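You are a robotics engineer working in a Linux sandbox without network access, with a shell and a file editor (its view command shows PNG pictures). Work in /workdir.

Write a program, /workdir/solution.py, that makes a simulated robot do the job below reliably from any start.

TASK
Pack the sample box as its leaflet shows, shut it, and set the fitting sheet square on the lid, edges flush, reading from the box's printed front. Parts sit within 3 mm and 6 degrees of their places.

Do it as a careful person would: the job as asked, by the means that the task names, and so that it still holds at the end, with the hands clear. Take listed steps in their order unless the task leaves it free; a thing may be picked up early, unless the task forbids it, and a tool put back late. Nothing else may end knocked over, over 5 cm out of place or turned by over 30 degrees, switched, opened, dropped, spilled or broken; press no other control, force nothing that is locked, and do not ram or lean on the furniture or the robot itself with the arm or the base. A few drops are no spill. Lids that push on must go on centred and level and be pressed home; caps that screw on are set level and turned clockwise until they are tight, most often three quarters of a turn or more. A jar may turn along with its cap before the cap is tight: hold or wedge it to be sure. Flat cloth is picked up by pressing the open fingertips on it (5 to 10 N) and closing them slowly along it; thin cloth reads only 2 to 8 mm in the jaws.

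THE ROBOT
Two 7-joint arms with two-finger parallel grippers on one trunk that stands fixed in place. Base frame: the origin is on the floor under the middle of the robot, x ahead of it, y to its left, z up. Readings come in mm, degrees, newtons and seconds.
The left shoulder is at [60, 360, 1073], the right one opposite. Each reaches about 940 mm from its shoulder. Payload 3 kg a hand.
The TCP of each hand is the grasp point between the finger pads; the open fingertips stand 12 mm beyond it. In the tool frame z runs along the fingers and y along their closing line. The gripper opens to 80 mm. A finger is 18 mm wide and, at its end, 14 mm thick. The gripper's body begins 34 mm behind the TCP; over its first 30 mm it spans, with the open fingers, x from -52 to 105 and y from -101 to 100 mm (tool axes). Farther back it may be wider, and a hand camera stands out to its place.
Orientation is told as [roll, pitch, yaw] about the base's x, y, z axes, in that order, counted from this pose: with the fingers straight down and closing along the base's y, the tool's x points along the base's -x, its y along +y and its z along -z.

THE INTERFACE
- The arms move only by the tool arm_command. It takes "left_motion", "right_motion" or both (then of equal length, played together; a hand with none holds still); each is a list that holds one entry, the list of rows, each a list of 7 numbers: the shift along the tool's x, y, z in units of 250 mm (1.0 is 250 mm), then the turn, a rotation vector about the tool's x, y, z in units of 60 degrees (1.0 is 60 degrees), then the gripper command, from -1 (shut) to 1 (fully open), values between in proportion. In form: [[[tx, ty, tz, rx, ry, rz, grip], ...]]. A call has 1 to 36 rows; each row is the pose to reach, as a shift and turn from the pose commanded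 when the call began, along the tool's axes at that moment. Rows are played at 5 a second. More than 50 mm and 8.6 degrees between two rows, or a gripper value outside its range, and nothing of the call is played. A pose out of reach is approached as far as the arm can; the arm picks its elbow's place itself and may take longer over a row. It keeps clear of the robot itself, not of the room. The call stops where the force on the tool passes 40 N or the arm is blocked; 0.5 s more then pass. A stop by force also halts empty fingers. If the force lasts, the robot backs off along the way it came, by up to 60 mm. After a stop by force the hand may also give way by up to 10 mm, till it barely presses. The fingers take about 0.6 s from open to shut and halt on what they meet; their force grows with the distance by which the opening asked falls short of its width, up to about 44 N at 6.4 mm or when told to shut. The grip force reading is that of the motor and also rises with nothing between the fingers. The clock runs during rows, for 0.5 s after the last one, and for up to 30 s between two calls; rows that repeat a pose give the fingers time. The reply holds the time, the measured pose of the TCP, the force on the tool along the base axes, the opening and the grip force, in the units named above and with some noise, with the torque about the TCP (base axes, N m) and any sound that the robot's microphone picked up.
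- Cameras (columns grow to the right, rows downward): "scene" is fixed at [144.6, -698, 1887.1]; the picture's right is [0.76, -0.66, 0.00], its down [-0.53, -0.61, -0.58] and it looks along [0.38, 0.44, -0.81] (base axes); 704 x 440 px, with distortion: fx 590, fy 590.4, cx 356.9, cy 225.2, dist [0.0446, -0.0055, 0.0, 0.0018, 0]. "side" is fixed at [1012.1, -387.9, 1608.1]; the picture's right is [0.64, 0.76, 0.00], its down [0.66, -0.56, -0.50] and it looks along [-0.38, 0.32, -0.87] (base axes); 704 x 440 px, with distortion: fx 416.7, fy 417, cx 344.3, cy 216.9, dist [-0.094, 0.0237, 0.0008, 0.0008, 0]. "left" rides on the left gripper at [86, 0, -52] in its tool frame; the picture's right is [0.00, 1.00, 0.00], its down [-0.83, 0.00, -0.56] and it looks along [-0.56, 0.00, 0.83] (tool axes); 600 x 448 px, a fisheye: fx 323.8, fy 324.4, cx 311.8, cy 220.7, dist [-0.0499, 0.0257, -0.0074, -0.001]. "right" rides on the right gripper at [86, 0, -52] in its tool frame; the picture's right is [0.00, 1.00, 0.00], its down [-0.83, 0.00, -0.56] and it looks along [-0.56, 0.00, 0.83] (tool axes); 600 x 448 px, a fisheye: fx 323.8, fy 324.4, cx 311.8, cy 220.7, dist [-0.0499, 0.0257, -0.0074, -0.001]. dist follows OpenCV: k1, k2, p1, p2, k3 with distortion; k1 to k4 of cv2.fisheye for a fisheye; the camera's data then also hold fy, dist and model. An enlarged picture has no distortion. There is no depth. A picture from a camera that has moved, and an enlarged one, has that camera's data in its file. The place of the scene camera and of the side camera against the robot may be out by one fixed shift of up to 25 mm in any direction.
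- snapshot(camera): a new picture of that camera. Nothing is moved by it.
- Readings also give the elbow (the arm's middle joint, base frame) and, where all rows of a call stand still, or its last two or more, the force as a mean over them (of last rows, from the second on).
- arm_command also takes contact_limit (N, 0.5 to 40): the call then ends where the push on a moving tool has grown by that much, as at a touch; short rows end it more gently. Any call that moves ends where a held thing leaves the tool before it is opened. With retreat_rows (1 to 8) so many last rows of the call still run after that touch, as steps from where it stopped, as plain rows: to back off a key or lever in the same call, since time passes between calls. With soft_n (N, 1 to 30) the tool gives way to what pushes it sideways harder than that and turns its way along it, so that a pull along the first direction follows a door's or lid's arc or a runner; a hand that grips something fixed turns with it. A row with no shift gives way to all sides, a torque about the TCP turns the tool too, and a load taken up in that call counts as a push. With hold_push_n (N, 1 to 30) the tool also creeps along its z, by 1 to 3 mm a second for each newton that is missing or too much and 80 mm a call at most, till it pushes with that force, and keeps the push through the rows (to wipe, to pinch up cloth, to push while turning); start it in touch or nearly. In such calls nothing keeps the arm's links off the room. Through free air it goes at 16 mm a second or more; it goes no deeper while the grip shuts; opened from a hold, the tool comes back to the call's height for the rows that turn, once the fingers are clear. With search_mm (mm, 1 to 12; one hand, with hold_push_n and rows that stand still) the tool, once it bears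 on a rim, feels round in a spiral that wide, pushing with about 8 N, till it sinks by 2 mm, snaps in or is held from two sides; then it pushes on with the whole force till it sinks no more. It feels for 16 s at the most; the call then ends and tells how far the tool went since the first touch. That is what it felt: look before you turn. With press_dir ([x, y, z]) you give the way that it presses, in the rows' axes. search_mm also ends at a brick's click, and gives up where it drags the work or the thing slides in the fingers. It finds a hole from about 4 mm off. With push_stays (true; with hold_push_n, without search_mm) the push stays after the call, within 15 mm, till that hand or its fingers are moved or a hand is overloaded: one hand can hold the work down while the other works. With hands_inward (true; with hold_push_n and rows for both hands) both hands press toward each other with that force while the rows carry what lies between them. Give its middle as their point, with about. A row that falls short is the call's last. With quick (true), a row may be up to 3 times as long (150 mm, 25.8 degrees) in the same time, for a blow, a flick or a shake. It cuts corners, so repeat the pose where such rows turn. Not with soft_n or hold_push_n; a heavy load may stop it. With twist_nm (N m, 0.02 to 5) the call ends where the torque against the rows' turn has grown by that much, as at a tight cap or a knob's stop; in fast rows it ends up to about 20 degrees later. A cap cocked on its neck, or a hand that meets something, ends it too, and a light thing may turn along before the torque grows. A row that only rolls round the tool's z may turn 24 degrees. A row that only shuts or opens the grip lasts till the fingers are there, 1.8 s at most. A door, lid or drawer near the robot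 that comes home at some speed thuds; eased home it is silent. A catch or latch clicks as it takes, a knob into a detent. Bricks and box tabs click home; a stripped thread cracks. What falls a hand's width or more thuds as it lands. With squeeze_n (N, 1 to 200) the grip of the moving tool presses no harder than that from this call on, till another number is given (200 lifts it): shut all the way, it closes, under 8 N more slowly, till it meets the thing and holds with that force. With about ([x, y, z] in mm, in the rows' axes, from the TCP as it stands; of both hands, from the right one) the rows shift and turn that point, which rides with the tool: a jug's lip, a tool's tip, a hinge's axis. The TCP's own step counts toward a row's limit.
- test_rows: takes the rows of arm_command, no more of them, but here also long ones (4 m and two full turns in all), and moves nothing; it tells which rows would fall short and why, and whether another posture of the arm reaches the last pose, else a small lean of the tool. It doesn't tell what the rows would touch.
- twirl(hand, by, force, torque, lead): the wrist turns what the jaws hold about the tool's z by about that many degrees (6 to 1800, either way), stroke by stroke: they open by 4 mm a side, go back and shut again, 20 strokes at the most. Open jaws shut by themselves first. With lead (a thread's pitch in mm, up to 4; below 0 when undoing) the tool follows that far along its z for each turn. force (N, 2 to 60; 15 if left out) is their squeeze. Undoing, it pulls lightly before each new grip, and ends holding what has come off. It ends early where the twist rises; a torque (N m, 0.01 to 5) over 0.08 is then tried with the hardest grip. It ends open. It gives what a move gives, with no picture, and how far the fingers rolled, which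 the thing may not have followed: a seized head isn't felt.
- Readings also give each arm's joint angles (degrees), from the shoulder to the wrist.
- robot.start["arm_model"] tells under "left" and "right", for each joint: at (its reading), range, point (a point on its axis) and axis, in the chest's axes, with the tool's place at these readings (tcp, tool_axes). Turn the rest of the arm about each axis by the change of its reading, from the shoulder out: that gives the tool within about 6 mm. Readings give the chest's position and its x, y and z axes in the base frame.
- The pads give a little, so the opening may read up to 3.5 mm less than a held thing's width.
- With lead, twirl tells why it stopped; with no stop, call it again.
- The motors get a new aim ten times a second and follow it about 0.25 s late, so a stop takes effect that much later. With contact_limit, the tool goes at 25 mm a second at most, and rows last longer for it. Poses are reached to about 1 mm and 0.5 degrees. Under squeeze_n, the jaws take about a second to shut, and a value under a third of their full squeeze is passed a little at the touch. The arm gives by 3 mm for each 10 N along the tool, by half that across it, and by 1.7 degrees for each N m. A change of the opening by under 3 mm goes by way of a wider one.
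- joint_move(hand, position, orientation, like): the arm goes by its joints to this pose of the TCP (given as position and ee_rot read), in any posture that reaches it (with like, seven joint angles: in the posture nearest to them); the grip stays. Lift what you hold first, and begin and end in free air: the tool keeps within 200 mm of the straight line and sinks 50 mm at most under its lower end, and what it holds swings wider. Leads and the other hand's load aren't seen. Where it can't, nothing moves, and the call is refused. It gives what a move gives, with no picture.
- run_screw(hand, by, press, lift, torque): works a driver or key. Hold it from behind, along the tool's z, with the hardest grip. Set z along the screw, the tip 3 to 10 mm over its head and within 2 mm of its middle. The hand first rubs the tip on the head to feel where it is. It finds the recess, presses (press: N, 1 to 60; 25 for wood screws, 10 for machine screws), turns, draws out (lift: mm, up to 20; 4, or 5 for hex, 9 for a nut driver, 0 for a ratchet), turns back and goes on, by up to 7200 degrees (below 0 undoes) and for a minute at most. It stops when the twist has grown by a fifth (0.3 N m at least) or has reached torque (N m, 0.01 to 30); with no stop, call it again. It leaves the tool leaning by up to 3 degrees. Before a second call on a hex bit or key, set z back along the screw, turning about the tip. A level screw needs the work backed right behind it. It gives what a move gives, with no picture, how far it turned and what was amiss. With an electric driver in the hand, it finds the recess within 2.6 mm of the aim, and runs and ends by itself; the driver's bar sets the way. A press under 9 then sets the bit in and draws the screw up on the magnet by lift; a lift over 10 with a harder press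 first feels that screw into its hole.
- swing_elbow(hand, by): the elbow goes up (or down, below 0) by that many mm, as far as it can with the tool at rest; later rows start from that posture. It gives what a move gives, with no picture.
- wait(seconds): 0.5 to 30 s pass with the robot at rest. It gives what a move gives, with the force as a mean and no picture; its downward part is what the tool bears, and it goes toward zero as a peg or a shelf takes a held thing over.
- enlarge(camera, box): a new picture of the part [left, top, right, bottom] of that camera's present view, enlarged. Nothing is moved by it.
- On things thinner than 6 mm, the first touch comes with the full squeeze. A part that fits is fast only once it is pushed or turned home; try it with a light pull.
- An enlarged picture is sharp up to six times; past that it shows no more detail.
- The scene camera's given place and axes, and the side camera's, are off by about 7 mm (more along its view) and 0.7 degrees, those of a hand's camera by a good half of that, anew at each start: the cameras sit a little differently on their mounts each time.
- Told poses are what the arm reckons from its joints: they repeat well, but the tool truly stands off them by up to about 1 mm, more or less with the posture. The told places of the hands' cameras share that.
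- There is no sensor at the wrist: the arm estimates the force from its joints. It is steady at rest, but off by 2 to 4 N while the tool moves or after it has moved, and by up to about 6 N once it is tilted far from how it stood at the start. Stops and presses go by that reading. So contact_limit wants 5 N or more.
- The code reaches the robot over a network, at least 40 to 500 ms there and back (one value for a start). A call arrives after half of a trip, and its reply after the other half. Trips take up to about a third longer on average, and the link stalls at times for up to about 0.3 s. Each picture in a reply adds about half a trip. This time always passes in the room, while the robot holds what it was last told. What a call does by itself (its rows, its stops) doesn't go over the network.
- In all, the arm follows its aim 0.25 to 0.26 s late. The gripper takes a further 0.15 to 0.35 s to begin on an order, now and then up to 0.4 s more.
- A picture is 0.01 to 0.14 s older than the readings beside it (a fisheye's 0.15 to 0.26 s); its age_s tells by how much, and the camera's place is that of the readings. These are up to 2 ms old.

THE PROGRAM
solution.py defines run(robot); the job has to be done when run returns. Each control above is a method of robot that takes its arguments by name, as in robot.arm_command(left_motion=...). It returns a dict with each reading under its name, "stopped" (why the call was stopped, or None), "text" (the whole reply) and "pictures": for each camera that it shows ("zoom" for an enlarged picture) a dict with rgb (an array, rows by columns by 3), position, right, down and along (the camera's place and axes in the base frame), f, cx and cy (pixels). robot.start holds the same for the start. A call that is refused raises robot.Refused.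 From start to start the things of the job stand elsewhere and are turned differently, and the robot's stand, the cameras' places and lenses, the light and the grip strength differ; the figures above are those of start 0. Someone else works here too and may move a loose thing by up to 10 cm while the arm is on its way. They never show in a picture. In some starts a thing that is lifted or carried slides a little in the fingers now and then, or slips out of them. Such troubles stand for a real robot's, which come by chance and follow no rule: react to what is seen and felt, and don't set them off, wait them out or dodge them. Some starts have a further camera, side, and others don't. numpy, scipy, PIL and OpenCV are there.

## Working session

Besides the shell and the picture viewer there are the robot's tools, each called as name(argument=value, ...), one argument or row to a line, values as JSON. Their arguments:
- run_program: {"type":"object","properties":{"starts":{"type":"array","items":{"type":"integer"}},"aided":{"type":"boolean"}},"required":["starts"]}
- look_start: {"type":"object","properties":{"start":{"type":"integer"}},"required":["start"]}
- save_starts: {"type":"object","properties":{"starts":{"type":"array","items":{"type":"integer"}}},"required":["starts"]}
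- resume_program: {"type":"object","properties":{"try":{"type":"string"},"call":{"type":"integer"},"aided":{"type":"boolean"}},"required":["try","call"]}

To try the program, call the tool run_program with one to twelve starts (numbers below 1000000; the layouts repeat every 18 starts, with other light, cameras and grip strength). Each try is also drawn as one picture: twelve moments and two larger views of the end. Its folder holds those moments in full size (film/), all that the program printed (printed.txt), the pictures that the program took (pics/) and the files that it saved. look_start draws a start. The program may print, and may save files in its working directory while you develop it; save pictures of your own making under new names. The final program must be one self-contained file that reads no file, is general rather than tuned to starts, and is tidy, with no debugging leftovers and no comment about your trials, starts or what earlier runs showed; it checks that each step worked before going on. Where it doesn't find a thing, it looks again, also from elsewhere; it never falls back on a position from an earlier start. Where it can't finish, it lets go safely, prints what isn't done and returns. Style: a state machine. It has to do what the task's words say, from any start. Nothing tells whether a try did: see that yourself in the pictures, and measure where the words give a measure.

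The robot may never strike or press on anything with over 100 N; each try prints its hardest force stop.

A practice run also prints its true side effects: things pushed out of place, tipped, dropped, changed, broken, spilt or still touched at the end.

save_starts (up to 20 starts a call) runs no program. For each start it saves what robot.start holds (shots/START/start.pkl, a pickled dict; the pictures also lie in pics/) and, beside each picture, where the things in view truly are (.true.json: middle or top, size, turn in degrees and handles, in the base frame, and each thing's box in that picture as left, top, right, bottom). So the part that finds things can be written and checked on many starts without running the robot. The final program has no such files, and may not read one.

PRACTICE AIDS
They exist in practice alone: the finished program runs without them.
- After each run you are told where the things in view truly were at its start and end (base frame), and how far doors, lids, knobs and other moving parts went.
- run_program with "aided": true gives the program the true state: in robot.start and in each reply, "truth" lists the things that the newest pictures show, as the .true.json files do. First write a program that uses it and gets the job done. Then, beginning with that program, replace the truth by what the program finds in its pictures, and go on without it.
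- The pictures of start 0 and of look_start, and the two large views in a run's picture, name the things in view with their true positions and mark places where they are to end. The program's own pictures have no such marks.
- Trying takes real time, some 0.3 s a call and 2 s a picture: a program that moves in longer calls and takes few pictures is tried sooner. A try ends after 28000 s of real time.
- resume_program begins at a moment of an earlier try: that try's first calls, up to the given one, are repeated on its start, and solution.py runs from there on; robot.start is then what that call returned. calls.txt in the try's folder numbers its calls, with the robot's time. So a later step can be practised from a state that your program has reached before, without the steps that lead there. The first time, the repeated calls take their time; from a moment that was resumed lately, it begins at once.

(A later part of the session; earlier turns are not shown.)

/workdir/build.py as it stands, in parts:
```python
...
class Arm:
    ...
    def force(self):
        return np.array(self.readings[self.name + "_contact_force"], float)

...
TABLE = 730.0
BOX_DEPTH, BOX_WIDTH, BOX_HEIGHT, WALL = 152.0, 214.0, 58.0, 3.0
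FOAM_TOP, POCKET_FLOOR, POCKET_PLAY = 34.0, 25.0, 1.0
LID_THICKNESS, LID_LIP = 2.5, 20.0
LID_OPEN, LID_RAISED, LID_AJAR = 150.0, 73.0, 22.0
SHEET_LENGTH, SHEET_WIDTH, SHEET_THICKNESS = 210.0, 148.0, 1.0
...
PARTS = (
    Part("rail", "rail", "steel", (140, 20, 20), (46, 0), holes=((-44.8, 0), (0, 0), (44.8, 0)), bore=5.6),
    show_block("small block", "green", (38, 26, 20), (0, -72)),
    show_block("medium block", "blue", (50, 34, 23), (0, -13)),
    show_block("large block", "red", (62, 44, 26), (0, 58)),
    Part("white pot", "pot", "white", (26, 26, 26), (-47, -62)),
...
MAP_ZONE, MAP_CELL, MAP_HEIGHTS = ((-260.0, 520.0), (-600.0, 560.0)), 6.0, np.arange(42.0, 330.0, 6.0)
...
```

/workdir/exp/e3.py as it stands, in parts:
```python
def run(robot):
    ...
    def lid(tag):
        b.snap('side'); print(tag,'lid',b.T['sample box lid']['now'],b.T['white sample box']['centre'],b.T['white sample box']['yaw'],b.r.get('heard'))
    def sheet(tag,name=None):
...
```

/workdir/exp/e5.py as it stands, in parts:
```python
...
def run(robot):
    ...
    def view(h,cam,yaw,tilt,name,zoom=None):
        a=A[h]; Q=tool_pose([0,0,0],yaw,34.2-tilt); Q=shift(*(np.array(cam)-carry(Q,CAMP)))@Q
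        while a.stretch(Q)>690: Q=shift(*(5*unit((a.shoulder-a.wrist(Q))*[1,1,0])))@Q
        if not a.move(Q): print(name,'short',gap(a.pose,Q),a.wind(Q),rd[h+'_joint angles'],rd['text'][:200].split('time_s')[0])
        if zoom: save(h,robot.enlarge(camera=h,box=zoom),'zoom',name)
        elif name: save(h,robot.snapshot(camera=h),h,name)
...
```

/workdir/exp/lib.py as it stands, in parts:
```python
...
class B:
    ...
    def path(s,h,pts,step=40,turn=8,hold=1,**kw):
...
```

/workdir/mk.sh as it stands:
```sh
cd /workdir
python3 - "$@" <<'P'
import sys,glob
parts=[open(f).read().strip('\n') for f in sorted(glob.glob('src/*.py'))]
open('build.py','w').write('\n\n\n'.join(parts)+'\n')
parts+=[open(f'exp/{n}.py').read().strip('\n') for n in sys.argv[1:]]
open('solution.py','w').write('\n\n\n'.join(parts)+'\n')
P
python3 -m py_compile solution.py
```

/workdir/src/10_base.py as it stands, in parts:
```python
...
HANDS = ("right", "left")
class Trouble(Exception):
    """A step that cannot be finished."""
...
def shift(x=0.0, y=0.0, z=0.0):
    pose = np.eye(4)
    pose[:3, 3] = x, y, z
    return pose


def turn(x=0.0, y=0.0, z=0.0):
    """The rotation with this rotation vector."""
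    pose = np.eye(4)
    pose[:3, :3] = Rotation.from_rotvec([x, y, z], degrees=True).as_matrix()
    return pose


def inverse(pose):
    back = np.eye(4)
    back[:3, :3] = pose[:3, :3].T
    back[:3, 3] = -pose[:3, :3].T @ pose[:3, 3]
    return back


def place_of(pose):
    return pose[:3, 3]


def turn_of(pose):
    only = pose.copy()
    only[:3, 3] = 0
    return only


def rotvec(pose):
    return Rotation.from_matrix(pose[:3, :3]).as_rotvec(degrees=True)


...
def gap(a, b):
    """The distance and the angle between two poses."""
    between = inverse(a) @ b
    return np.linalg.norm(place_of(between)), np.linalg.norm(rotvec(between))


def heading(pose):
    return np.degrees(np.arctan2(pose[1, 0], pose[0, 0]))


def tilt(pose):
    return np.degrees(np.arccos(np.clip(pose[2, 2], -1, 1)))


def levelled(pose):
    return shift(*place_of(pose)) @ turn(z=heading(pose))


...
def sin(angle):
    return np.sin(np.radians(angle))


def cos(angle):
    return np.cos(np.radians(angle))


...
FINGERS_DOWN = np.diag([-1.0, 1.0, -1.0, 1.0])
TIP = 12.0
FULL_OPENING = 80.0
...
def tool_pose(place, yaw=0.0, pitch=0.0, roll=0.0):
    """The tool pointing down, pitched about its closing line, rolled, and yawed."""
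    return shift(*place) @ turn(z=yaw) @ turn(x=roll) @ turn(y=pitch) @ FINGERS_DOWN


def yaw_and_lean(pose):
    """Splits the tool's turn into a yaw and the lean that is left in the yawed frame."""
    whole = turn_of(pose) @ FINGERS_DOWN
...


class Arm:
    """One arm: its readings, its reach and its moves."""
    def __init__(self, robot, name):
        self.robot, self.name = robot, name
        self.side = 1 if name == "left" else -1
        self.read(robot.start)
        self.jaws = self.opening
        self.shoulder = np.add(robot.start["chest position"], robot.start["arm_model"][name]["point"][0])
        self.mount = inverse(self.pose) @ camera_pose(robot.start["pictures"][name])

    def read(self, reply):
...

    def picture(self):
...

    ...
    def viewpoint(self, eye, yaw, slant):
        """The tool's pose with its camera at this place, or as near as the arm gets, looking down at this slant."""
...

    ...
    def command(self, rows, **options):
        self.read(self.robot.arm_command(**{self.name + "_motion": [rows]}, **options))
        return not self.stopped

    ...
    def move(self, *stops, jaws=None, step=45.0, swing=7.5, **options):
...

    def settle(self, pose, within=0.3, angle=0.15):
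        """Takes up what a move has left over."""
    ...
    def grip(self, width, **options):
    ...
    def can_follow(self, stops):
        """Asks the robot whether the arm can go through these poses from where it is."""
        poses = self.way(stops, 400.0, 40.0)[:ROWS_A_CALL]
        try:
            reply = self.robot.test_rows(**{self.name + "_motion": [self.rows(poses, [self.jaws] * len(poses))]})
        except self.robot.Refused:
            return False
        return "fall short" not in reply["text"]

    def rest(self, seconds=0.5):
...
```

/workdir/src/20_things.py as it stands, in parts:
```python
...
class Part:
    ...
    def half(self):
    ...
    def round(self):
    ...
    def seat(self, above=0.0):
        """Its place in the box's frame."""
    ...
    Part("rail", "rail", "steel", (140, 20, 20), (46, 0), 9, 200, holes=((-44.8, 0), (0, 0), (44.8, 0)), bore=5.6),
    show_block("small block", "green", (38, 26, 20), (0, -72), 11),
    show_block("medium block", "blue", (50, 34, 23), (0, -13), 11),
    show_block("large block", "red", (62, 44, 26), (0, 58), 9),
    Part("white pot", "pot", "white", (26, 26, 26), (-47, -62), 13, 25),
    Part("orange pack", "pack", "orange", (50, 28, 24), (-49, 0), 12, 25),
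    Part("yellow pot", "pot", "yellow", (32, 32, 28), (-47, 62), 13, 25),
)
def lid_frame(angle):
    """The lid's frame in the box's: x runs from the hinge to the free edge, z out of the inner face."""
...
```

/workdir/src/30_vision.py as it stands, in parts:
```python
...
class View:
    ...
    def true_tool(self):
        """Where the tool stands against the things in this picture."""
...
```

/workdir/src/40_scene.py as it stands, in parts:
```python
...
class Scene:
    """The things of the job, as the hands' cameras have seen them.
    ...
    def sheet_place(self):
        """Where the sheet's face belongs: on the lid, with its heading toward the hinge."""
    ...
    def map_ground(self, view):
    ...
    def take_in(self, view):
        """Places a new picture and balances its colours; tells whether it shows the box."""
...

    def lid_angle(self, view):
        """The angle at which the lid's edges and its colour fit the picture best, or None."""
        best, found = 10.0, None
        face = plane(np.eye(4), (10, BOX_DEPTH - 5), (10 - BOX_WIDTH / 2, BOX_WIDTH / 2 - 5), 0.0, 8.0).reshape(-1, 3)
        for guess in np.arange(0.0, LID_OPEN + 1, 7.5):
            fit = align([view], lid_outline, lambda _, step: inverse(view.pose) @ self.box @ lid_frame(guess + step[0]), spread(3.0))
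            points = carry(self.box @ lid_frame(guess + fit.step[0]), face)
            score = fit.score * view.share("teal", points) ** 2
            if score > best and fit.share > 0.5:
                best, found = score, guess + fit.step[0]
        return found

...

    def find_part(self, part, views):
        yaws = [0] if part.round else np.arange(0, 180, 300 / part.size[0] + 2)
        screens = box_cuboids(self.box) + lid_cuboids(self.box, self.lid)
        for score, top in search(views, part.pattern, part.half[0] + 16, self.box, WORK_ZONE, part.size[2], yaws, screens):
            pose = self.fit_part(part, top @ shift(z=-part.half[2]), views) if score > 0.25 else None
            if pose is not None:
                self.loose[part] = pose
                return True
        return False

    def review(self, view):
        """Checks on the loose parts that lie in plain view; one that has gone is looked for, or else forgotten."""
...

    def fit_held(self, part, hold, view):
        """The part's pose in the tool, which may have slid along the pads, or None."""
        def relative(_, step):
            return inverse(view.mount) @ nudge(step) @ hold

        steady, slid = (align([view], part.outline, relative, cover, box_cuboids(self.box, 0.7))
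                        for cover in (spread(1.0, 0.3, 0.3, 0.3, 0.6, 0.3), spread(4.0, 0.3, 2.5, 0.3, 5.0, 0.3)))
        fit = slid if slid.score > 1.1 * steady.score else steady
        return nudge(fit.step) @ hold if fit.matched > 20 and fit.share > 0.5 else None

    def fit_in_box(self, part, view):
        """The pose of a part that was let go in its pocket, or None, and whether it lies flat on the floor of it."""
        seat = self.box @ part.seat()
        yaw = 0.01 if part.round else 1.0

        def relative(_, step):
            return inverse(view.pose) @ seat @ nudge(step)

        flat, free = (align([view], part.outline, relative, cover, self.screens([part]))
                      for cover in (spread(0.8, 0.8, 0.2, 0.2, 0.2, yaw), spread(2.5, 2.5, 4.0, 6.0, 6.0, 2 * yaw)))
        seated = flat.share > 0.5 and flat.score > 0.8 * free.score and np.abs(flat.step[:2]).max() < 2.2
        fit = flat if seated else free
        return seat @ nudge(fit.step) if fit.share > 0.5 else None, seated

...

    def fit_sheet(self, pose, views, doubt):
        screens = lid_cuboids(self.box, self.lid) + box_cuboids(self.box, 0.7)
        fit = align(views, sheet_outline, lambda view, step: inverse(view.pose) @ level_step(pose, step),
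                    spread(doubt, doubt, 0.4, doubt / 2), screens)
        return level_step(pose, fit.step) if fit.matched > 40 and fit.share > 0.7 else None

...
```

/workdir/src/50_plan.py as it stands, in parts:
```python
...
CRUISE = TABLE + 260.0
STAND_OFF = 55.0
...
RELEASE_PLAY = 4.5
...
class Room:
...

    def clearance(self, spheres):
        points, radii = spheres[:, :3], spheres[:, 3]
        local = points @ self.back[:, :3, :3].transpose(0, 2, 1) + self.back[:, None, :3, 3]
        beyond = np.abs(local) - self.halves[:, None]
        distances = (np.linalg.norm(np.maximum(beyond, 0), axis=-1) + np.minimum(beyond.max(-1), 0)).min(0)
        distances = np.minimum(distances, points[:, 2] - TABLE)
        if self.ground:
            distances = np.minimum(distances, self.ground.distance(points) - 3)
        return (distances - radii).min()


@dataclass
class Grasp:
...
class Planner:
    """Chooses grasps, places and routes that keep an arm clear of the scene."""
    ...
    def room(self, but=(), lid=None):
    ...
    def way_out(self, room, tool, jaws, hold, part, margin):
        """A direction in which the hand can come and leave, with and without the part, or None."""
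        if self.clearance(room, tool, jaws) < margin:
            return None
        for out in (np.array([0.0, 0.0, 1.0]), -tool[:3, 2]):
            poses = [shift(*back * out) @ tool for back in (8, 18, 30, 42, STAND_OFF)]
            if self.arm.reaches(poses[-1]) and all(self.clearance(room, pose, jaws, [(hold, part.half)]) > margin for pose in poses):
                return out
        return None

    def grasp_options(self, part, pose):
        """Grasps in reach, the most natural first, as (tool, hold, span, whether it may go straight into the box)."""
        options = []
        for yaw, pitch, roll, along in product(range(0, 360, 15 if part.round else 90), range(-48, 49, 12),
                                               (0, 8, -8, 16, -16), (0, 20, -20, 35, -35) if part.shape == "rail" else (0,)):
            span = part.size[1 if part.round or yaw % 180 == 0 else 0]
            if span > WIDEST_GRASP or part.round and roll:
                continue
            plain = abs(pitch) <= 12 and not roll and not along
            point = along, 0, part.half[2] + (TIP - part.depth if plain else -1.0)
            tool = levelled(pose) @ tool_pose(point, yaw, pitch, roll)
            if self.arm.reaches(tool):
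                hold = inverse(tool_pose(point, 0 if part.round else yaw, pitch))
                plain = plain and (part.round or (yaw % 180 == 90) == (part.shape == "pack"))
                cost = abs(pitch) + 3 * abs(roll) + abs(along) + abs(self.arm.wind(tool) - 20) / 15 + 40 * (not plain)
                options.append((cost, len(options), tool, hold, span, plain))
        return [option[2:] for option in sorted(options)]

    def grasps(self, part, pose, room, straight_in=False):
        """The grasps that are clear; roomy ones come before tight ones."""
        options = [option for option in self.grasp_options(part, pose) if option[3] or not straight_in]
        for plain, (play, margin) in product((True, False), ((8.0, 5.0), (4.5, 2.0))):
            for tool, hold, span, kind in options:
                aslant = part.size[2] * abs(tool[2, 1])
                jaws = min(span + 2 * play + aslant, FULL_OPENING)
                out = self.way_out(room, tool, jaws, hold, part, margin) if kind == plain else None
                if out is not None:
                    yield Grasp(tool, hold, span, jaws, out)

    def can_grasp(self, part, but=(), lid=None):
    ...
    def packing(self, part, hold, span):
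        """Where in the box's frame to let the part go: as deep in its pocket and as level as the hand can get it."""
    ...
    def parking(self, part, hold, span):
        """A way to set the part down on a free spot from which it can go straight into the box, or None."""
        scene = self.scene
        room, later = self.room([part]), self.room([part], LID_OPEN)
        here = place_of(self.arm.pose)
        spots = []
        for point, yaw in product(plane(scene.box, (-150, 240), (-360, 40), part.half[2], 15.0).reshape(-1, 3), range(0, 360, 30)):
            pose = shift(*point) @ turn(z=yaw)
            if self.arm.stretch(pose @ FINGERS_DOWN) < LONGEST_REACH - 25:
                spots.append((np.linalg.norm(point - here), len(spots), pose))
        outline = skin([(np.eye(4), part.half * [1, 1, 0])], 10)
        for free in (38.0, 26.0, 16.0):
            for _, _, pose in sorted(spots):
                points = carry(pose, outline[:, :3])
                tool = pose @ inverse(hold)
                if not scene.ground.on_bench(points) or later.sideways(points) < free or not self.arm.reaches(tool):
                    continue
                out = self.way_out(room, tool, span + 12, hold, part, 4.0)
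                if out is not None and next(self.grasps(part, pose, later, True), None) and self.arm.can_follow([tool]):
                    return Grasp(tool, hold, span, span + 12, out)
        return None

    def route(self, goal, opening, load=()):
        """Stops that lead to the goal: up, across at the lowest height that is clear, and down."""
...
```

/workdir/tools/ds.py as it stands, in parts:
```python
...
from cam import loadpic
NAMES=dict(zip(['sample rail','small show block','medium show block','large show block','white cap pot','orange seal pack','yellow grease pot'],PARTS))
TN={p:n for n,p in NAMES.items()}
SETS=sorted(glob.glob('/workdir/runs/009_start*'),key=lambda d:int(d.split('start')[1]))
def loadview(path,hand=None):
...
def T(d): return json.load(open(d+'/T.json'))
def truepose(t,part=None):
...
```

```bash
cd /workdir; python3 - <<'P'
s=open('src/50_plan.py').read()
a=s.index('    def clearance(self, spheres):'); b=s.index('@dataclass')
s=s[:a]+'''    def distances(self, points):
        local = points @ self.back[:, :3, :3].transpose(0, 2, 1) + self.back[:, None, :3, 3]
        beyond = np.abs(local) - self.halves[:, None]
        distances = (np.linalg.norm(np.maximum(beyond, 0), axis=-1) + np.minimum(beyond.max(-1), 0)).min(0)
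        return np.minimum(distances, self.ground.distance(points) - 3) if self.ground else distances

    def clearance(self, spheres):
        return (np.minimum(self.distances(spheres[:, :3]), spheres[:, 2] - TABLE) - spheres[:, 3]).min()


'''+s[b:]
s=s.replace('''        for out in (np.array([0.0, 0.0, 1.0]), -tool[:3, 2]):''','''        load = [(hold, part.half - margin - 1)]
        for out in (np.array([0.0, 0.0, 1.0]), -tool[:3, 2]):''')
s=s.replace('all(self.clearance(room, pose, jaws, [(hold, part.half)]) > margin for pose in poses)','all(self.clearance(room, pose, jaws, load) > margin for pose in poses)')
s=s.replace('''    def grasp_options(self, part, pose):''','''    def grasp_options(self, part, pose, leaning):''')
s=s.replace('''        for yaw, pitch, roll, along in product(range(0, 360, 15 if part.round else 90), range(-48, 49, 12),
                                               (0, 8, -8, 16, -16), (0, 20, -20, 35, -35) if part.shape == "rail" else (0,)):
''','''        leans = product(range(-48, 49, 12), (0, 8, -8, 16, -16), (0, 20, -20, 35, -35) if part.shape == "rail" else (0,))
        for yaw, (pitch, roll, along) in product(range(0, 360, 15 if part.round else 90), leans if leaning else [(0, 0, 0)]):
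''')
s=s.replace('''    def grasps(self, part, pose, room, straight_in=False):
        """The grasps that are clear; roomy ones come before tight ones."""
        options = [option for option in self.grasp_options(part, pose) if option[3] or not straight_in]
        for plain, (play, margin) in product((True, False), ((8.0, 5.0), (4.5, 2.0))):''','''    def grasps(self, part, pose, room, only_easy=False):
        """The grasps that are clear; roomy ones come before tight ones."""
        options = self.grasp_options(part, pose, not only_easy)
        rounds = list(product((True, False), ((8.0, 5.0), (4.5, 2.0))))
        for plain, (play, margin) in rounds[:1] if only_easy else rounds:''')
s=s.replace('later.sideways(points) < free','later.distances(points).min() < free')
open('src/50_plan.py','w').write(s)
P
cat > src/60_job.py <<'E'
# ---------------------------------------------------------------- the job

# Views: the camera's x, y and height, the tool's yaw, and the slant of the line of sight.
FIRST_VIEWS = ((430, -130, 450, 0, 22), (470, 60, 470, 0, 25), (470, -300, 470, 0, 25))
PART_VIEWS = ((-70, -280, 330, 10, 10), (50, -330, 330, 90, 20), (180, -250, 350, 160, 0), (110, -80, 340, 195, 8))
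SLANTED_BOX_VIEW, BOX_VIEW = (0, 20, 330, -45, 22), (-60, -20, 350, 0, 15)
BEHIND_VIEWS = ((190, -190, 340, 110, 25), (210, -50, 360, 150, 0))
LEFT_VIEWS = ((-80, 10, 330, 10, 12), (-90, 230, 330, 0, 12), (20, 300, 330, -90, 18), (130, 170, 340, -175, 5))

CAGE_RADIUS, CAGE_PITCH, CAGE_ROLL = 120.0, 84.0, 35.0

# Scooping: the sheet's tilt, the fingers' slope and their opening, from under the edge to the grip.
SCOOP = ((2, 40, 80), (6, 33, 70), (10, 26, 56), (14, 20, 40), (18, 19, 20), (20, 20, 8), (20, 20, 0))
UNSCOOP = ((17, 17, 8), (13, 20, 40), (10, 26, 66), (8.5, 36, 80))
SCOOP_SLOPE, SCOOP_INSET, PAD_BACK = 42.0, 8.0, 8.0
SHEET_RUN_ON = 6.0


def cage_pose(box, angle, inset):
    """The left tool with the lid's side edge between its fingers, this far in."""
    point = carry(box @ lid_frame(angle), (CAGE_RADIUS, BOX_WIDTH / 2 - inset, -LID_THICKNESS / 2))
    roll = np.clip(angle - 90, -CAGE_ROLL, CAGE_ROLL)
    return shift(*point) @ turn_of(box) @ turn(y=roll) @ tool_pose((0, 0, 0), 90, CAGE_PITCH)


def cage_opening(angle):
    """Wide enough that the lid slides between the pads and is never pinched."""
    return 10.0 + 0.8 * max(abs(angle - 90) - CAGE_ROLL, 0)


def scoop_pose(sheet, pivot, sheet_tilt, slope, opening):
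    """The tool with its lower pad under the end of a sheet that tilts about a line at this x."""
    arm = pivot + SHEET_LENGTH / 2 - SCOOP_INSET
    touch = shift(pivot - arm * cos(sheet_tilt), 0, arm * sin(sheet_tilt) - SHEET_THICKNESS)
    return sheet @ touch @ turn(y=slope - 90) @ tool_pose((0, 0, 0), -90) @ shift(0, opening / 2, PAD_BACK)


class Job:
    """The state machine. Each state is a method that returns the next one."""

    def __init__(self, robot):
        self.robot = robot
        self.scene = Scene()
        self.right, self.left = (Arm(robot, name) for name in HANDS)
        self.planners = {arm: Planner(self.scene, arm) for arm in (self.right, self.left)}
        self.planner = self.planners[self.right]
        self.attempts = Counter()
        self.part = self.hold = self.span = None
        self.sheet_hold = None
        self.sheet_set = False

    def run(self):
        state = self.survey
        try:
            while state:
                state = state()
        except (Trouble, self.robot.Refused) as trouble:
            print("Stopped:", trouble)
            self.let_go()
        for arm in (self.right, self.left):
            self.park(arm)
        self.report()

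    def attempt(self, what, limit):
        self.attempts[what] += 1
        if self.attempts[what] > limit:
            raise Trouble(f"could not {what}")

    def report(self):
        left_over = [f"pack the {part.name}" for part in PARTS if part not in self.scene.packed]
        left_over += ["shut the lid"] * bool(self.scene.lid) + ["set the sheet on the lid"] * (not self.sheet_set)
        print("Not done: " + ", ".join(left_over) if left_over else "Done.")

    # Moving about and looking

    def fly(self, arm, goal, jaws=FULL_OPENING):
        """Rises above everything and goes to a pose that is as high."""
        rise = CRUISE - arm.pose[2, 3]
        if rise > 30:
            arm.move(shift(z=rise) @ arm.pose)
        return arm.move(goal, jaws=jaws)

    def park(self, arm):
        goal = arm.viewpoint(np.array([330, 400 * arm.side, TABLE + 420]), 0, tilt(arm.mount))
        if gap(arm.pose, goal)[0] > 10:
            self.fly(arm, goal, arm.jaws)

    def travel(self, arm, goal, jaws=None, load=()):
        opening = arm.opening if jaws is None else max(jaws, arm.opening)
        return arm.move(*self.planners[arm].route(goal, opening, load), jaws=jaws, step=25.0 if load else 40.0)

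    def look(self, arm):
        """Takes a picture and brings the scene up to date with it."""
        view = arm.picture()
        if arm is self.right and self.hold is not None:
            view.blinds.append((arm.pose @ self.hold, self.part.half + 2))
        view.shows_box = self.scene.take_in(view)
        if self.scene.ground:
            self.scene.review(view)
        return view

    def look_from(self, arm, spot, frame=None):
        frame = self.scene.box if frame is None else frame
        self.fly(arm, arm.viewpoint(carry(frame, spot[:3]), heading(frame) + spot[3], spot[4]))
        return self.look(arm)

    def find_box(self):
        for spot in FIRST_VIEWS:
            view = self.look_from(self.right, spot, shift(z=TABLE))
            if view.shows_box:
                return view
        raise Trouble("the box is not to be seen")

    def take_stock(self, views):
        """Looks for every part that is unaccounted for, and maps the ground."""
        for part in self.missing():
            self.scene.find_part(part, views)
        for view in views:
            self.scene.map_ground(view)

    def missing(self):
        return [part for part in PARTS if part not in self.scene.packed and part not in self.scene.loose]

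    def measure_lid(self, arm):
        for spot in (BOX_VIEW, SLANTED_BOX_VIEW):
            angle = self.scene.lid_angle(self.look_from(arm, spot))
            if angle is not None:
                self.scene.lid = 0.0 if angle < 2.5 else LID_OPEN if angle > LID_OPEN - 3 else angle
                return self.scene.lid
        raise Trouble("the lid is not to be seen")

    def find_sheet(self, views):
        """Looks for the sheet on its rest, on the shut lid and on the bench."""
        heights = [REST_SIZE[2]] + [LID_TOP] * (not self.scene.lid) + [0.0]
        self.scene.sheet = None
        if not any(self.scene.find_sheet(views, height + SHEET_THICKNESS) for height in heights):
            return False
        if self.sheet_lies_at(REST_SIZE[2]):
            self.scene.rest = self.scene.sheet @ shift(z=-SHEET_THICKNESS - REST_SIZE[2] / 2)
        return True

    def sheet_lies_at(self, height):
        return abs(self.scene.sheet[2, 3] - TABLE - height) < 6

    # States: taking stock

    def survey(self):
        self.park(self.left)
        views = [self.find_box()] + [self.look_from(self.right, spot) for spot in (SLANTED_BOX_VIEW, *PART_VIEWS)]
        self.park(self.right)
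        left_views = [self.look_from(self.left, spot) for spot in LEFT_VIEWS]
        self.park(self.left)
        self.find_sheet(left_views)
        self.take_stock(views + left_views)
        return self.choose

    def choose(self):
        """Decides which part to take up next, and whether the lid has to make way for it."""
        scene, planner = self.scene, self.planner
        waiting = [part for part in PARTS if part not in scene.packed]
        if not waiting:
            return self.shut_lid
        if scene.lid < LID_OPEN:
            self.part = next((part for part in waiting if part in scene.loose
                              and not planner.can_grasp(part, lid=LID_OPEN) and planner.can_grasp(part)), None)
            return self.pick if self.part else self.open_lid
        self.part = waiting[0]
        if self.part not in scene.loose:
            return self.search
        if planner.can_grasp(self.part):
            return self.pick
        if planner.can_grasp(self.part, lid=LID_RAISED):
            return self.raise_lid
        for other in waiting[1:]:
            if other in scene.loose and planner.can_grasp(self.part, [other]) and planner.can_grasp(other):
                self.part = other
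                return self.pick
        del scene.loose[self.part]
        return self.search

    def search(self):
        """Looks over the bench again; a part that is nowhere on it lies under the lid."""
        self.attempt(f"find the {self.part.name} where a hand can take it", 5)
        views = []
        for spot in (*PART_VIEWS, BOX_VIEW):
            views.append(self.look_from(self.right, spot))
            if self.scene.find_part(self.part, views[-1:]):
                break
        self.take_stock(views)
        return self.choose if self.part in self.scene.loose else self.raise_lid

    # States: the lid

    def swing_lid(self, to):
        """Takes the lid's edge loosely between the left fingers, leads it to this angle and leaves it."""
        arm, box, start = self.left, self.scene.box, self.scene.lid
        self.park(self.right)
        outside = cage_pose(box, start, -40)
        self.travel(arm, outside, 50.0)
        if arm.move(cage_pose(box, start, 0), step=15.0, contact_limit=8):
            angles = np.linspace(start, to, int(abs(to - start) / 4) + 2)
            arm.grip(cage_opening(start))
            arm.play([cage_pose(box, angle, 0) for angle in angles], [cage_opening(angle) for angle in angles])
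            if to > LID_AJAR:
                arm.grip(40.0)
        arm.move(shift(*40 * box[:3, 1]) @ arm.pose, step=10.0)
        self.scene.lid = 0.0 if to <= LID_AJAR else to
        arm.move(shift(z=90) @ arm.pose, jaws=50.0)

    def raise_lid(self):
        """Stands the lid up, short of where it would fall shut, to get at what lies under it."""
        self.attempt("get at what lies under the lid", 4)
        self.look_from(self.left, BOX_VIEW)
        self.swing_lid(LID_RAISED)
        self.park(self.left)
        if self.measure_lid(self.right) == LID_OPEN:
            return self.raise_lid
        if not self.scene.lid:
            raise Trouble("the lid fell shut")
        self.take_stock([self.look_from(self.right, spot) for spot in BEHIND_VIEWS])
        return self.choose

    def open_lid(self):
        self.attempt("open the lid again", 6)
        self.measure_lid(self.right)
        self.swing_lid(LID_OPEN - 2)
        self.park(self.left)
        self.scene.lid = LID_OPEN
        return self.choose if self.measure_lid(self.right) == LID_OPEN else self.open_lid

    def shut_lid(self):
        self.attempt("shut the lid", 3)
        self.park(self.right)
        self.look_from(self.left, BOX_VIEW)
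        self.swing_lid(LID_AJAR)
        return self.shut_lid if self.measure_lid(self.left) else self.locate_sheet

    # States: the parts

    def pick(self):
        arm, part, scene = self.right, self.part, self.scene
        self.attempt(f"pick up the {part.name}", 10)
        for _ in range(3):
            planned = scene.loose[part]
            grasp = next((grasp for grasp in self.planner.grasps(part, planned, self.planner.room([part]))
                          if arm.can_follow([grasp.stand_off, grasp.tool])), None)
            if grasp is None or not self.travel(arm, grasp.stand_off, grasp.jaws):
                break
            view = self.look(arm)
            if part not in scene.loose:
                break
            moved = scene.loose[part] @ inverse(planned)
            tool = arm.pose @ inverse(view.true_tool) @ moved @ grasp.tool
            if gap(tool, grasp.tool)[0] < 3 and self.planner.clearance(self.planner.room([part]), tool, grasp.jaws) > 1:
                return self.close_on(grasp, tool)
        return self.choose

    def close_on(self, grasp, tool):
        arm, part = self.right, self.part
        away = shift(*STAND_OFF * grasp.out) @ tool
        arm.move(shift(*25 * grasp.out) @ tool, step=15.0)
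        if arm.move(tool, step=5.0, contact_limit=9):
            arm.settle(tool)
            arm.grip(0.0, squeeze_n=part.squeeze)
            if abs(arm.opening - grasp.span + 1) < 3.5:
                del self.scene.loose[part]
                self.hold, self.span = grasp.hold, grasp.span
                arm.move(shift(*-20 * grasp.out) @ away, step=8.0)
                return self.carry
            arm.grip(grasp.jaws)
        arm.move(away, step=15.0)
        self.look(arm)
        return self.choose

    def load(self):
        return [(self.hold, self.part.half)]

    def check_hold(self):
        """Looks at the part in the fingers; returns the picture, or None if the part has gone."""
        if self.right.opening < self.span - 5:
            return None
        view = self.look(self.right)
        view.blinds.pop()
        hold = self.scene.fit_held(self.part, self.hold, view)
        if hold is None:
            return None
        self.hold = hold
        return view

    def carry(self):
        """Decides whether the part goes into the box now or is set down first."""
        if not self.check_hold():
            return self.dropped
        due = next(part for part in PARTS if part not in self.scene.packed)
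        ready = self.part is due and self.scene.lid == LID_OPEN
        return self.pack if ready and self.planner.packing(self.part, self.hold, self.span) is not None else self.set_aside

    def set_aside(self):
        arm, part = self.right, self.part
        self.attempt(f"set the {part.name} down", 8)
        spot = self.planner.parking(part, self.hold, self.span)
        if spot is None:
            raise Trouble(f"there is no room to set the {part.name} down")
        before = self.hold
        self.travel(arm, shift(*-20 * spot.out) @ spot.stand_off, load=self.load())
        if not self.check_hold():
            return self.dropped
        if gap(before, self.hold)[1] > 3 or self.planner.way_out(self.planner.room(), spot.tool, spot.jaws, before, part, 2.0) is None:
            return self.set_aside
        arm.move(shift(z=-0.5) @ spot.tool @ before @ inverse(self.hold), step=5.0, contact_limit=7)
        self.release(spot.jaws, spot.out)
        self.scene.loose[part] = spot.tool @ before
        self.look(arm)
        return self.choose

    def release(self, jaws, out):
        arm = self.right
        arm.grip(jaws)
        self.hold = None
        arm.move(shift(*15 * out) @ arm.pose, step=5.0)
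        arm.move(shift(*(STAND_OFF - 15) * out) @ arm.pose, step=20.0)

    def pack(self):
        """Lowers the part into its pocket, steering by pictures that show both."""
        arm, part, scene = self.right, self.part, self.scene
        self.attempt(f"get the {part.name} into its pocket", 8)
        view = None
        for height in (BOX_HEIGHT + 14, FOAM_TOP + 7, None):
            aim = self.planner.packing(part, self.hold, self.span)
            if aim is None:
                return self.withdraw
            rise = 0.0 if height is None else height + part.half[2] - aim[2, 3]
            goal = scene.box @ shift(z=rise) @ aim @ inverse(self.hold)
            if view is None:
                arrived = self.travel(arm, goal, load=self.load())
            else:
                arrived = self.lower(arm.pose @ inverse(view.true_tool) @ goal)
            view = self.check_hold()
            if view is None:
                return self.dropped
            if not arrived or not view.shows_box:
                return self.withdraw
        off = inverse(aim) @ inverse(scene.box) @ view.true_tool @ self.hold
        if np.abs(off[:2, 3]).max() > 1.5 or off[2, 3] > 2:
            return self.withdraw
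        self.release(self.span + RELEASE_PLAY, np.array([0.0, 0.0, 1.0]))
        return self.check_pocket

    def lower(self, goal):
        """Gets in line above the goal, then comes down on it by touch."""
        arm = self.right
        above = shift(z=max(arm.pose[2, 3] - goal[2, 3], 0)) @ goal
        if not arm.move(above, step=10.0, swing=3.0):
            return False
        arm.settle(above, 0.2, 0.1)
        return arm.move(goal, step=4.0, contact_limit=7)

    def withdraw(self):
        """Lifts the part out of the box for another go."""
        arm = self.right
        bottom = (arm.pose @ self.hold)[2, 3] - self.part.half[2]
        arm.move(shift(z=max(TABLE + BOX_HEIGHT + 30 - bottom, 20)) @ arm.pose, step=10.0)
        return self.carry

    def check_pocket(self):
        arm, part, scene = self.right, self.part, self.scene
        scene.packed[part] = part.seat()
        pose, seated = scene.fit_in_box(part, self.look(arm))
        if not seated:
            pose, seated = scene.fit_in_box(part, self.look_from(arm, BOX_VIEW))
        if seated:
            scene.packed[part] = inverse(scene.box) @ pose
            print(f"Packed the {part.name}.")
            return self.choose
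        del scene.packed[part]
        if pose is not None:
            scene.loose[part] = pose
        return self.choose

    def dropped(self):
        print(f"The {self.part.name} slipped out of the fingers.")
        self.hold = None
        self.right.move(shift(z=60) @ self.right.pose, step=20.0)
        return self.search

    # States: the sheet

    def locate_sheet(self):
        self.attempt("find the sheet", 6)
        views = []
        for spot in LEFT_VIEWS:
            views.append(self.look_from(self.left, spot))
            if len(views) > 1 and self.find_sheet(views):
                return self.square_sheet if self.sheet_lies_at(LID_TOP) else self.scoop_sheet
        return self.locate_sheet

    def scoop_sheet(self):
        """Gets the lower finger under the end of the sheet that overhangs its rest, and lifts it into the grip."""
        arm, scene = self.left, self.scene
        self.attempt("pick up the sheet", 4)
        if not self.sheet_lies_at(REST_SIZE[2]):
            raise Trouble("the sheet lies flat on the bench")
        end = turn(z=0 if scene.sheet[0, 0] > 0 else 180)

        def pose(*stage):
            return scoop_pose(scene.sheet @ end, REST_SIZE[0] / 2, *stage)

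        def before(back):
            return shift(*(scene.sheet @ end)[:3, :3] @ [-back, 0, -2.5]) @ pose(0, SCOOP_SLOPE, FULL_OPENING)

        self.fly(arm, shift(z=150) @ before(35))
        arm.read(self.robot.swing_elbow(hand=arm.name, by=-200))
        if not (arm.move(shift(z=30) @ before(35), step=20.0) and arm.move(before(35), step=5.0, contact_limit=9)):
            return self.locate_sheet
        sheet = scene.fit_sheet(scene.sheet, [self.look(arm)], 2.0)
        if sheet is None:
            return self.locate_sheet
        scene.sheet = sheet
        arm.settle(before(30))
        arm.move(before(0), step=6.0, contact_limit=9)
        for stage in SCOOP:
            arm.move(pose(*stage), jaws=stage[2], step=5.0, swing=3.0)
        arm.grip(0.0, squeeze_n=200)
        self.sheet_hold = end
        scene.sheet = None
        return self.lay_sheet

    def lay_sheet(self):
        """Brings the sheet round over the lid, rests its far end there and lowers the near one."""
        arm, scene = self.left, self.scene
        place = scene.sheet_place @ self.sheet_hold @ shift(-SHEET_RUN_ON)

        def pose(*stage):
            return scoop_pose(place, SHEET_LENGTH / 2, *stage)

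        landing = pose(UNSCOOP[0][0], UNSCOOP[0][1], 0)
        lifted = shift(z=70) @ arm.pose
        steep = [shift(*at[:2, 3], TABLE + 285) @ turn_of(at) @ turn(x=40) for at in (lifted, landing)]
        steep = [shift(*50 * at[:3, 2] * [1, 1, 0]) @ at for at in steep]
        arrived = arm.move(lifted, step=15.0) and arm.move(*steep, shift(z=40) @ landing, step=25.0, swing=5.0)
        if arrived and arm.move(shift(z=1) @ landing, step=8.0):
            for stage in UNSCOOP:
                arm.move(pose(*stage), jaws=stage[2], step=5.0, swing=3.0)
            arm.move(shift(*-36 * place[:3, 0]) @ arm.pose, step=3.0)
        self.sheet_hold = None
        arm.move(shift(z=100) @ arm.pose, step=25.0)
        return self.locate_sheet

    def square_sheet(self):
        """Slides the sheet with the fingertips until its edges are flush with the lid's."""
        arm, scene = self.left, self.scene
        self.attempt("square the sheet", 8)
        view = self.look_from(arm, (-70, 0, 270, 0, 16))
        scene.sheet = scene.fit_sheet(scene.sheet, [view], 4.0)
        if scene.sheet is None:
            return self.locate_sheet
        distance, angle = gap(scene.sheet, scene.sheet_place)
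        off = np.linalg.norm((scene.sheet - scene.sheet_place)[:2, 3])
        if off < 0.8 and angle < 0.4:
            self.sheet_set = True
            return None
        press = shift(*(scene.sheet[:2, 3] + scene.box[:2, 3]) / 2, scene.sheet_place[2, 3] + TIP) @ turn_of(scene.box) @ FINGERS_DOWN
        correction = levelled(scene.sheet_place) @ inverse(shift(z=scene.sheet_place[2, 3] - scene.sheet[2, 3]) @ scene.sheet)
        arm.move(shift(z=8) @ press, jaws=FULL_OPENING)
        arm.move(shift(z=-2) @ press, step=1.5, contact_limit=5)
        arm.play([arm.pose] * 3, hold_push_n=6)
        arm.move(correction @ arm.pose, step=2.0, swing=1.0, hold_push_n=6)
        arm.move(shift(z=20) @ arm.pose, step=5.0)
        scene.sheet = scene.sheet_place
        return self.square_sheet

    def let_go(self):
        """Puts down whatever a hand still holds."""
        if self.hold is not None:
            arm = self.right
            arm.move(shift(z=TABLE - (arm.pose @ self.hold)[2, 3]) @ arm.pose, step=5.0, contact_limit=7)
            self.release(self.span + 8, np.array([0.0, 0.0, 1.0]))


def run(robot):
    Job(robot).run()
E
cat > exp/dbg.py <<'E'
import json, time, traceback
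_T={}; _N=[0]; _J=[None]
_TN={'rail':'sample rail','small block':'small show block','medium block':'medium show block','large block':'large show block','white pot':'white cap pot','orange pack':'orange seal pack','yellow pot':'yellow grease pot'}
np.set_printoptions(precision=2,suppress=True,linewidth=200)
def _f(p): return 'None' if p is None else f'{place_of(p)} {rotvec(p)}'
class _R:
    def __init__(s,r): s.r=r; s.start=r.start; s.Refused=r.Refused; s.n=0; s.t=0
    def __getattr__(s,k):
        def call(**a):
            try: z=getattr(s.r,k)(**a)
            except s.r.Refused as e: print('  REFUSED',k,e); raise
            s.n+=1; s.t=z.get('time_s',s.t); s.last=z
            for t in z.get('truth') or []: _T[t['name']]=t
            if z.get('stopped'): print(f'  #{s.n} STOP',z['stopped'][:200])
            if z.get('heard'): print(f'  #{s.n} heard',z['heard'])
            if k=='test_rows' and 'fall short' in z['text']: print(f'  #{s.n} test:',z['text'][:160].replace('\n',' '))
            if k=='arm_command': s.cmd=z
            return z
        return call
def _wrap(cls,name,after):
    f=getattr(cls,name)
    def g(*a,**k):
        r=f(*a,**k); after(r,*a,**k); return r
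    setattr(cls,name,g)
def _pic(v,arm):
    j=_J[0]; z=j.robot.last; p=z['pictures'][arm.name]; n=f'v{j.robot.n:03d}'; v.name=n
    cv2.imwrite(n+'.png',p['rgb'][:,:,::-1]); d={k:(x.tolist() if hasattr(x,'tolist') else x) for k,x in p.items() if k!='rgb'}
    sc=j.scene; d.update(tool=arm.pose.tolist(),width=arm.opening,hand=arm.name,truth=z.get('truth'),state=sc.state.tolist(),cover=sc.cover.tolist(),lid=sc.lid,
        part=j.part and j.part.name,hold=None if j.hold is None else j.hold.tolist(),packed={p.name:q.tolist() for p,q in sc.packed.items()},loose={p.name:q.tolist() for p,q in sc.loose.items()},
        sheet=None if sc.sheet is None else sc.sheet.tolist(),rest=None if sc.rest is None else sc.rest.tolist(),bench={k:x.tolist() for k,x in sc.bench.items()})
    json.dump(d,open(n+'.json','w'))
_wrap(Arm,'picture',_pic)
def _play(r,arm,poses,*a,**k):
    if not r: print(f'  #{_J[0].robot.n} short',arm.name,np.array(gap(arm.pose,poses[-1])),'joints',_J[0].robot.cmd[arm.name+'_joint angles'],'F',_J[0].robot.cmd[arm.name+'_contact_force'],'w',arm.opening)
_wrap(Arm,'play',_play)
_wrap(Scene,'take_in',lambda r,s,v: None if r else print('  ',v.name,'no box'))
def _held(r,s,part,hold,v):
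    o='' if r is None or not v.shows_box else 'in box '+_f(inverse(s.box@part.seat())@v.true_tool@r)
    print('  ',v.name,'held w',v.opening,'d',_f(None if r is None else r@inverse(hold)),o)
_wrap(Scene,'fit_held',_held)
_wrap(Scene,'fit_in_box',lambda r,s,p,v: print('  ',v.name,'pocket',r[1],_f(None if r[0] is None else inverse(s.box@p.seat())@r[0])))
_wrap(Scene,'lid_angle',lambda r,s,v: print('  ',v.name,'lid',r and round(r,1),_T.get('sample box lid',{}).get('now','')))
_wrap(Scene,'find_part',lambda r,s,p,vs: print('   find',p.name,r and carry(inverse(s.box),place_of(s.loose[p])).round(),vs[-1].name))
_wrap(Scene,'fit_sheet',lambda r,s,p,vs,*a: print('  ',vs[-1].name,'sheet',_f(None if r is None else inverse(s.sheet_place)@r)))
_wrap(Planner,'parking',lambda r,s,p,h,w: print('   parking',r and _f(inverse(s.scene.box)@r.tool@h)))
def _state(name):
    f=getattr(Job,name)
    def g(j,*a):
        print(f'#{j.robot.n} t={j.robot.t:.0f} {name}',j.part.name if j.part and name in('pick','search','set_aside','pack') else '',
              *([round(yaw_and_lean(a[1])[0]),yaw_and_lean(a[1])[1].round(),'jaws',a[0].jaws,'out',a[0].out] if name=='close_on' else []))
        return f(j,*a)
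    setattr(Job,name,g)
for _n in 'survey search raise_lid open_lid shut_lid pick close_on set_aside pack withdraw dropped locate_sheet scoop_sheet lay_sheet square_sheet'.split(): _state(_n)
def run(robot):
    j=_J[0]=Job(_R(robot))
    try: j.run()
    except Exception: traceback.print_exc(); print(traceback.format_exc()[-600:])
    print('calls',j.robot.n,'time',j.robot.t,'cpu',round(time.process_time()))
E
sh mk.sh dbg; cat > /tmp/t7.py <<'E'
import sys; sys.path.insert(0,'/workdir/tools')
from ds import *
import pickle
class RB: pass
for d in SETS:
    s=int(d.split('start')[1]); rb=RB(); rb.start=pickle.load(open(f'/workdir/shots/{s}/start.pkl','rb'))
    j=Job(rb); sc=j.scene; Tt=T(d); views=[]; t0=time.time()
    for n in ['R0','R1','R3','R4','R5','R6','L0','L1','L2','L3']:
        v=loadview(f'{d}/{n}'); sc.take_in(v); views.append(v)
    ok=j.find_sheet(views[6:]); t=Tt['fitting sheet']
    j.take_stock(views); t1=time.time()
    print(s,'sheet',ok and (place_of(sc.sheet)-t['centre']).round(1),ok and round(heading(sc.sheet)-t['yaw'],1),'lid',[round(sc.lid_angle(views[i]) or -1,1) for i in(0,1,6)],'missing',[p.name for p in j.missing()],f'{t1-t0:.1f}s')
    log=''
    for p in PARTS:
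        if p not in sc.loose: sc.loose[p]=truepose(Tt[TN[p]],p)
    for p in PARTS:
        t0=time.time(); g=next(j.planner.grasps(p,sc.loose[p],j.planner.room([p])),None); tag=''
        if g is None: g=next(j.planner.grasps(p,sc.loose[p],j.planner.room([p],LID_RAISED)),None); tag='LID '
        if g is None: log+=f' | {p.name} NONE'
        else:
            y,l=yaw_and_lean(g.tool); aim=j.planner.packing(p,g.hold,g.span)
            log+=f' | {tag}{p.name[:3]} {l[:2].round().astype(int)} p{(g.jaws-g.span)/2:.0f} '+('stage' if aim is None else f'z{aim[2,3]-p.half[2]:.0f} l{tilt(aim):.0f} y{yaw_and_lean(aim@inverse(g.hold))[0]%360:.0f}')
        del sc.loose[p]; sc.packed[p]=p.seat()
    print('  ',log)
E
python3 /tmp/t7.py
```

```text
1 sheet [-0.8  0.2  1. ] 0.2 lid [-1, np.float64(150.4), -1] missing [] 7.4s
    | rail NONE | sma [0 0] p4 z27 l0 y90 | med [0 0] p8 z26 l0 y90 | LID lar [-8  0] p6 stage | white pot NONE | ora [0 0] p8 stage | yel [0 0] p8 z26 l0 y180
2 sheet [0.2 0.5 1.5] 0.5 lid [np.float64(148.0), np.float64(150.1), np.float64(150.3)] missing [] 7.0s
    | rai [  0 -12] p8 z31 l7 y91 | small block NONE | med [ 0 12] p4 z26 l0 y90 | lar [ 0 12] p8 z31 l0 y90 | whi [0 0] p8 z26 l0 y180 | ora [0 0] p8 stage | yel [0 0] p8 z26 l0 y180
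3 sheet [-0.1 -0.2  0.9] 0.1 lid [np.float64(152.3), np.float64(150.6), -1] missing ['small block'] 7.1s
    | rai [ 0 12] p8 z31 l7 y89 | small block NONE | med [  0 -12] p8 z26 l0 y90 | lar [  0 -12] p8 z31 l0 y90 | whi [  0 -12] p4 z26 l0 y180 | ora [0 0] p8 z26 l0 y180 | yel [0 0] p8 z26 l0 y180
4 sheet [-0.8  0.1  0.9] -0.0 lid [-1, np.float64(149.7), -1] missing [] 7.0s
    | LID rai [0 0] p8 stage | sma [ 0 12] p4 stage | med [0 0] p8 stage | lar [ -8 -12] p6 stage | whi [0 0] p8 z26 l0 y180 | ora [0 0] p8 z26 l0 y180 | yellow pot NONE
6 sheet [-0.5  0.5  0.8] -0.4 lid [-1, np.float64(149.0), np.float64(148.5)] missing ['medium block'] 7.5s
    | rai [ 0 48] p4 stage | sma [ 0 36] p4 stage | medium block NONE | lar [  0 -12] p8 z31 l0 y90 | whi [0 0] p8 z26 l0 y180 | ora [ 0 12] p8 z26 l0 y180 | yel [0 0] p8 z26 l0 y180
7 sheet [-0.7 -0.2  0.4] -0.1 lid [np.float64(151.9), np.float64(150.1), -1] missing [] 7.0s
    | rail NONE | sma [0 0] p8 z27 l0 y90 | med [0 0] p8 z26 l0 y90 | LID lar [  0 -12] p8 z31 l0 y90 | white pot NONE | ora [  0 -12] p8 z26 l0 y180 | yel [0 0] p8 z26 l0 y180
10 sheet [-0.2  1.1  1.2] -0.0 lid [-1, np.float64(151.3), -1] missing [] 7.3s
    | rai [ 0 36] p4 stage | small block NONE | medium block NONE | lar [ 0 12] p8 z31 l0 y90 | white pot NONE | ora [ 0 12] p8 z26 l0 y180 | yel [0 0] p8 z26 l0 y180
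13 sheet [0.3 0.1 0.5] -0.2 lid [np.float64(148.9), np.float64(153.7), -1] missing [] 7.2s
    | rail NONE | sma [0 0] p8 z27 l0 y90 | med [ 0 48] p4 stage | lar [0 0] p8 z30 l0 y90 | whi [ 0 12] p8 z26 l0 y180 | ora [  0 -12] p4 z26 l0 y180 | LID yel [  0 -24] p4 stage
16 sheet [-1.2 -0.1  1.2] 0.3 lid [-1, np.float64(149.8), np.float64(150.1)] missing [] 6.9s
    | LID rai [8 0] p6 stage | sma [0 0] p8 z27 l0 y90 | med [0 0] p8 z26 l0 y90 | lar [0 0] p4 z30 l0 y90 | whi [0 0] p8 z26 l0 y180 | ora [0 0] p8 z26 l0 y180 | yel [  0 -24] p8 stage
17 sheet [-0.2 -0.2  1.2] 0.2 lid [np.float64(144.4), np.float64(150.5), np.float64(149.7)] missing [] 6.9s
    | rail NONE | sma [ 0 12] p8 stage | med [ 0 24] p8 stage | lar [0 0] p8 stage | whi [0 0] p8 z26 l0 y180 | ora [0 0] p8 stage | yel [0 0] p8 z26 l0 y180
```

```bash
cd /workdir; cat > /tmp/t8.py <<'E'
import sys; sys.path.insert(0,'/workdir/tools')
from ds import *
import pickle
class RB: pass
def setup(d):
    s=int(d.split('start')[1]); rb=RB(); rb.start=pickle.load(open(f'/workdir/shots/{s}/start.pkl','rb'))
    j=Job(rb); sc=j.scene; Tt=T(d); views=[]
    for n in ['R0','R1','R3','R4','R5','R6','L0','L1','L2','L3']:
        v=loadview(f'{d}/{n}'); sc.take_in(v); views.append(v)
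    j.find_sheet(views[6:]); j.take_stock(views)
    for p in PARTS:
        if p not in sc.loose: sc.loose[p]=truepose(Tt[TN[p]],p)
    return j,views,Tt
if __name__=='__main__':
  ims=[]
  for d in SETS:
    j,views,Tt=setup(d); sc=j.scene; g=sc.ground
    g.distance(np.zeros(3)); H=(g.distances<0).sum(2)*6
    im=cv2.applyColorMap(np.uint8(np.clip(H,0,255)),cv2.COLORMAP_JET); im[(H==0)&g.bench]=(120,150,170); im=cv2.resize(im,None,fx=3,fy=3,interpolation=0)
    for n,t in Tt.items():
        if 'size' in t:
            c=carry(inverse(g.frame)@shift(*t['centre'])@turn(z=t['yaw']),np.array([[1,1,0],[1,-1,0],[-1,-1,0],[-1,1,0]])*t['size']/2)
            cv2.polylines(im,[np.int32((c[:,1::-1]-[MAP_ZONE[1][0],MAP_ZONE[0][0]])/2+1)],True,(255,255,255))
    ims.append(im[::-1,::-1])
  cv2.imwrite('/tmp/a.png',np.vstack([np.hstack(ims[k:k+3]) for k in(0,3,6)]))
E
rm -f /tmp/a.png; python3 /tmp/t8.py
```

```text
(no output)
```

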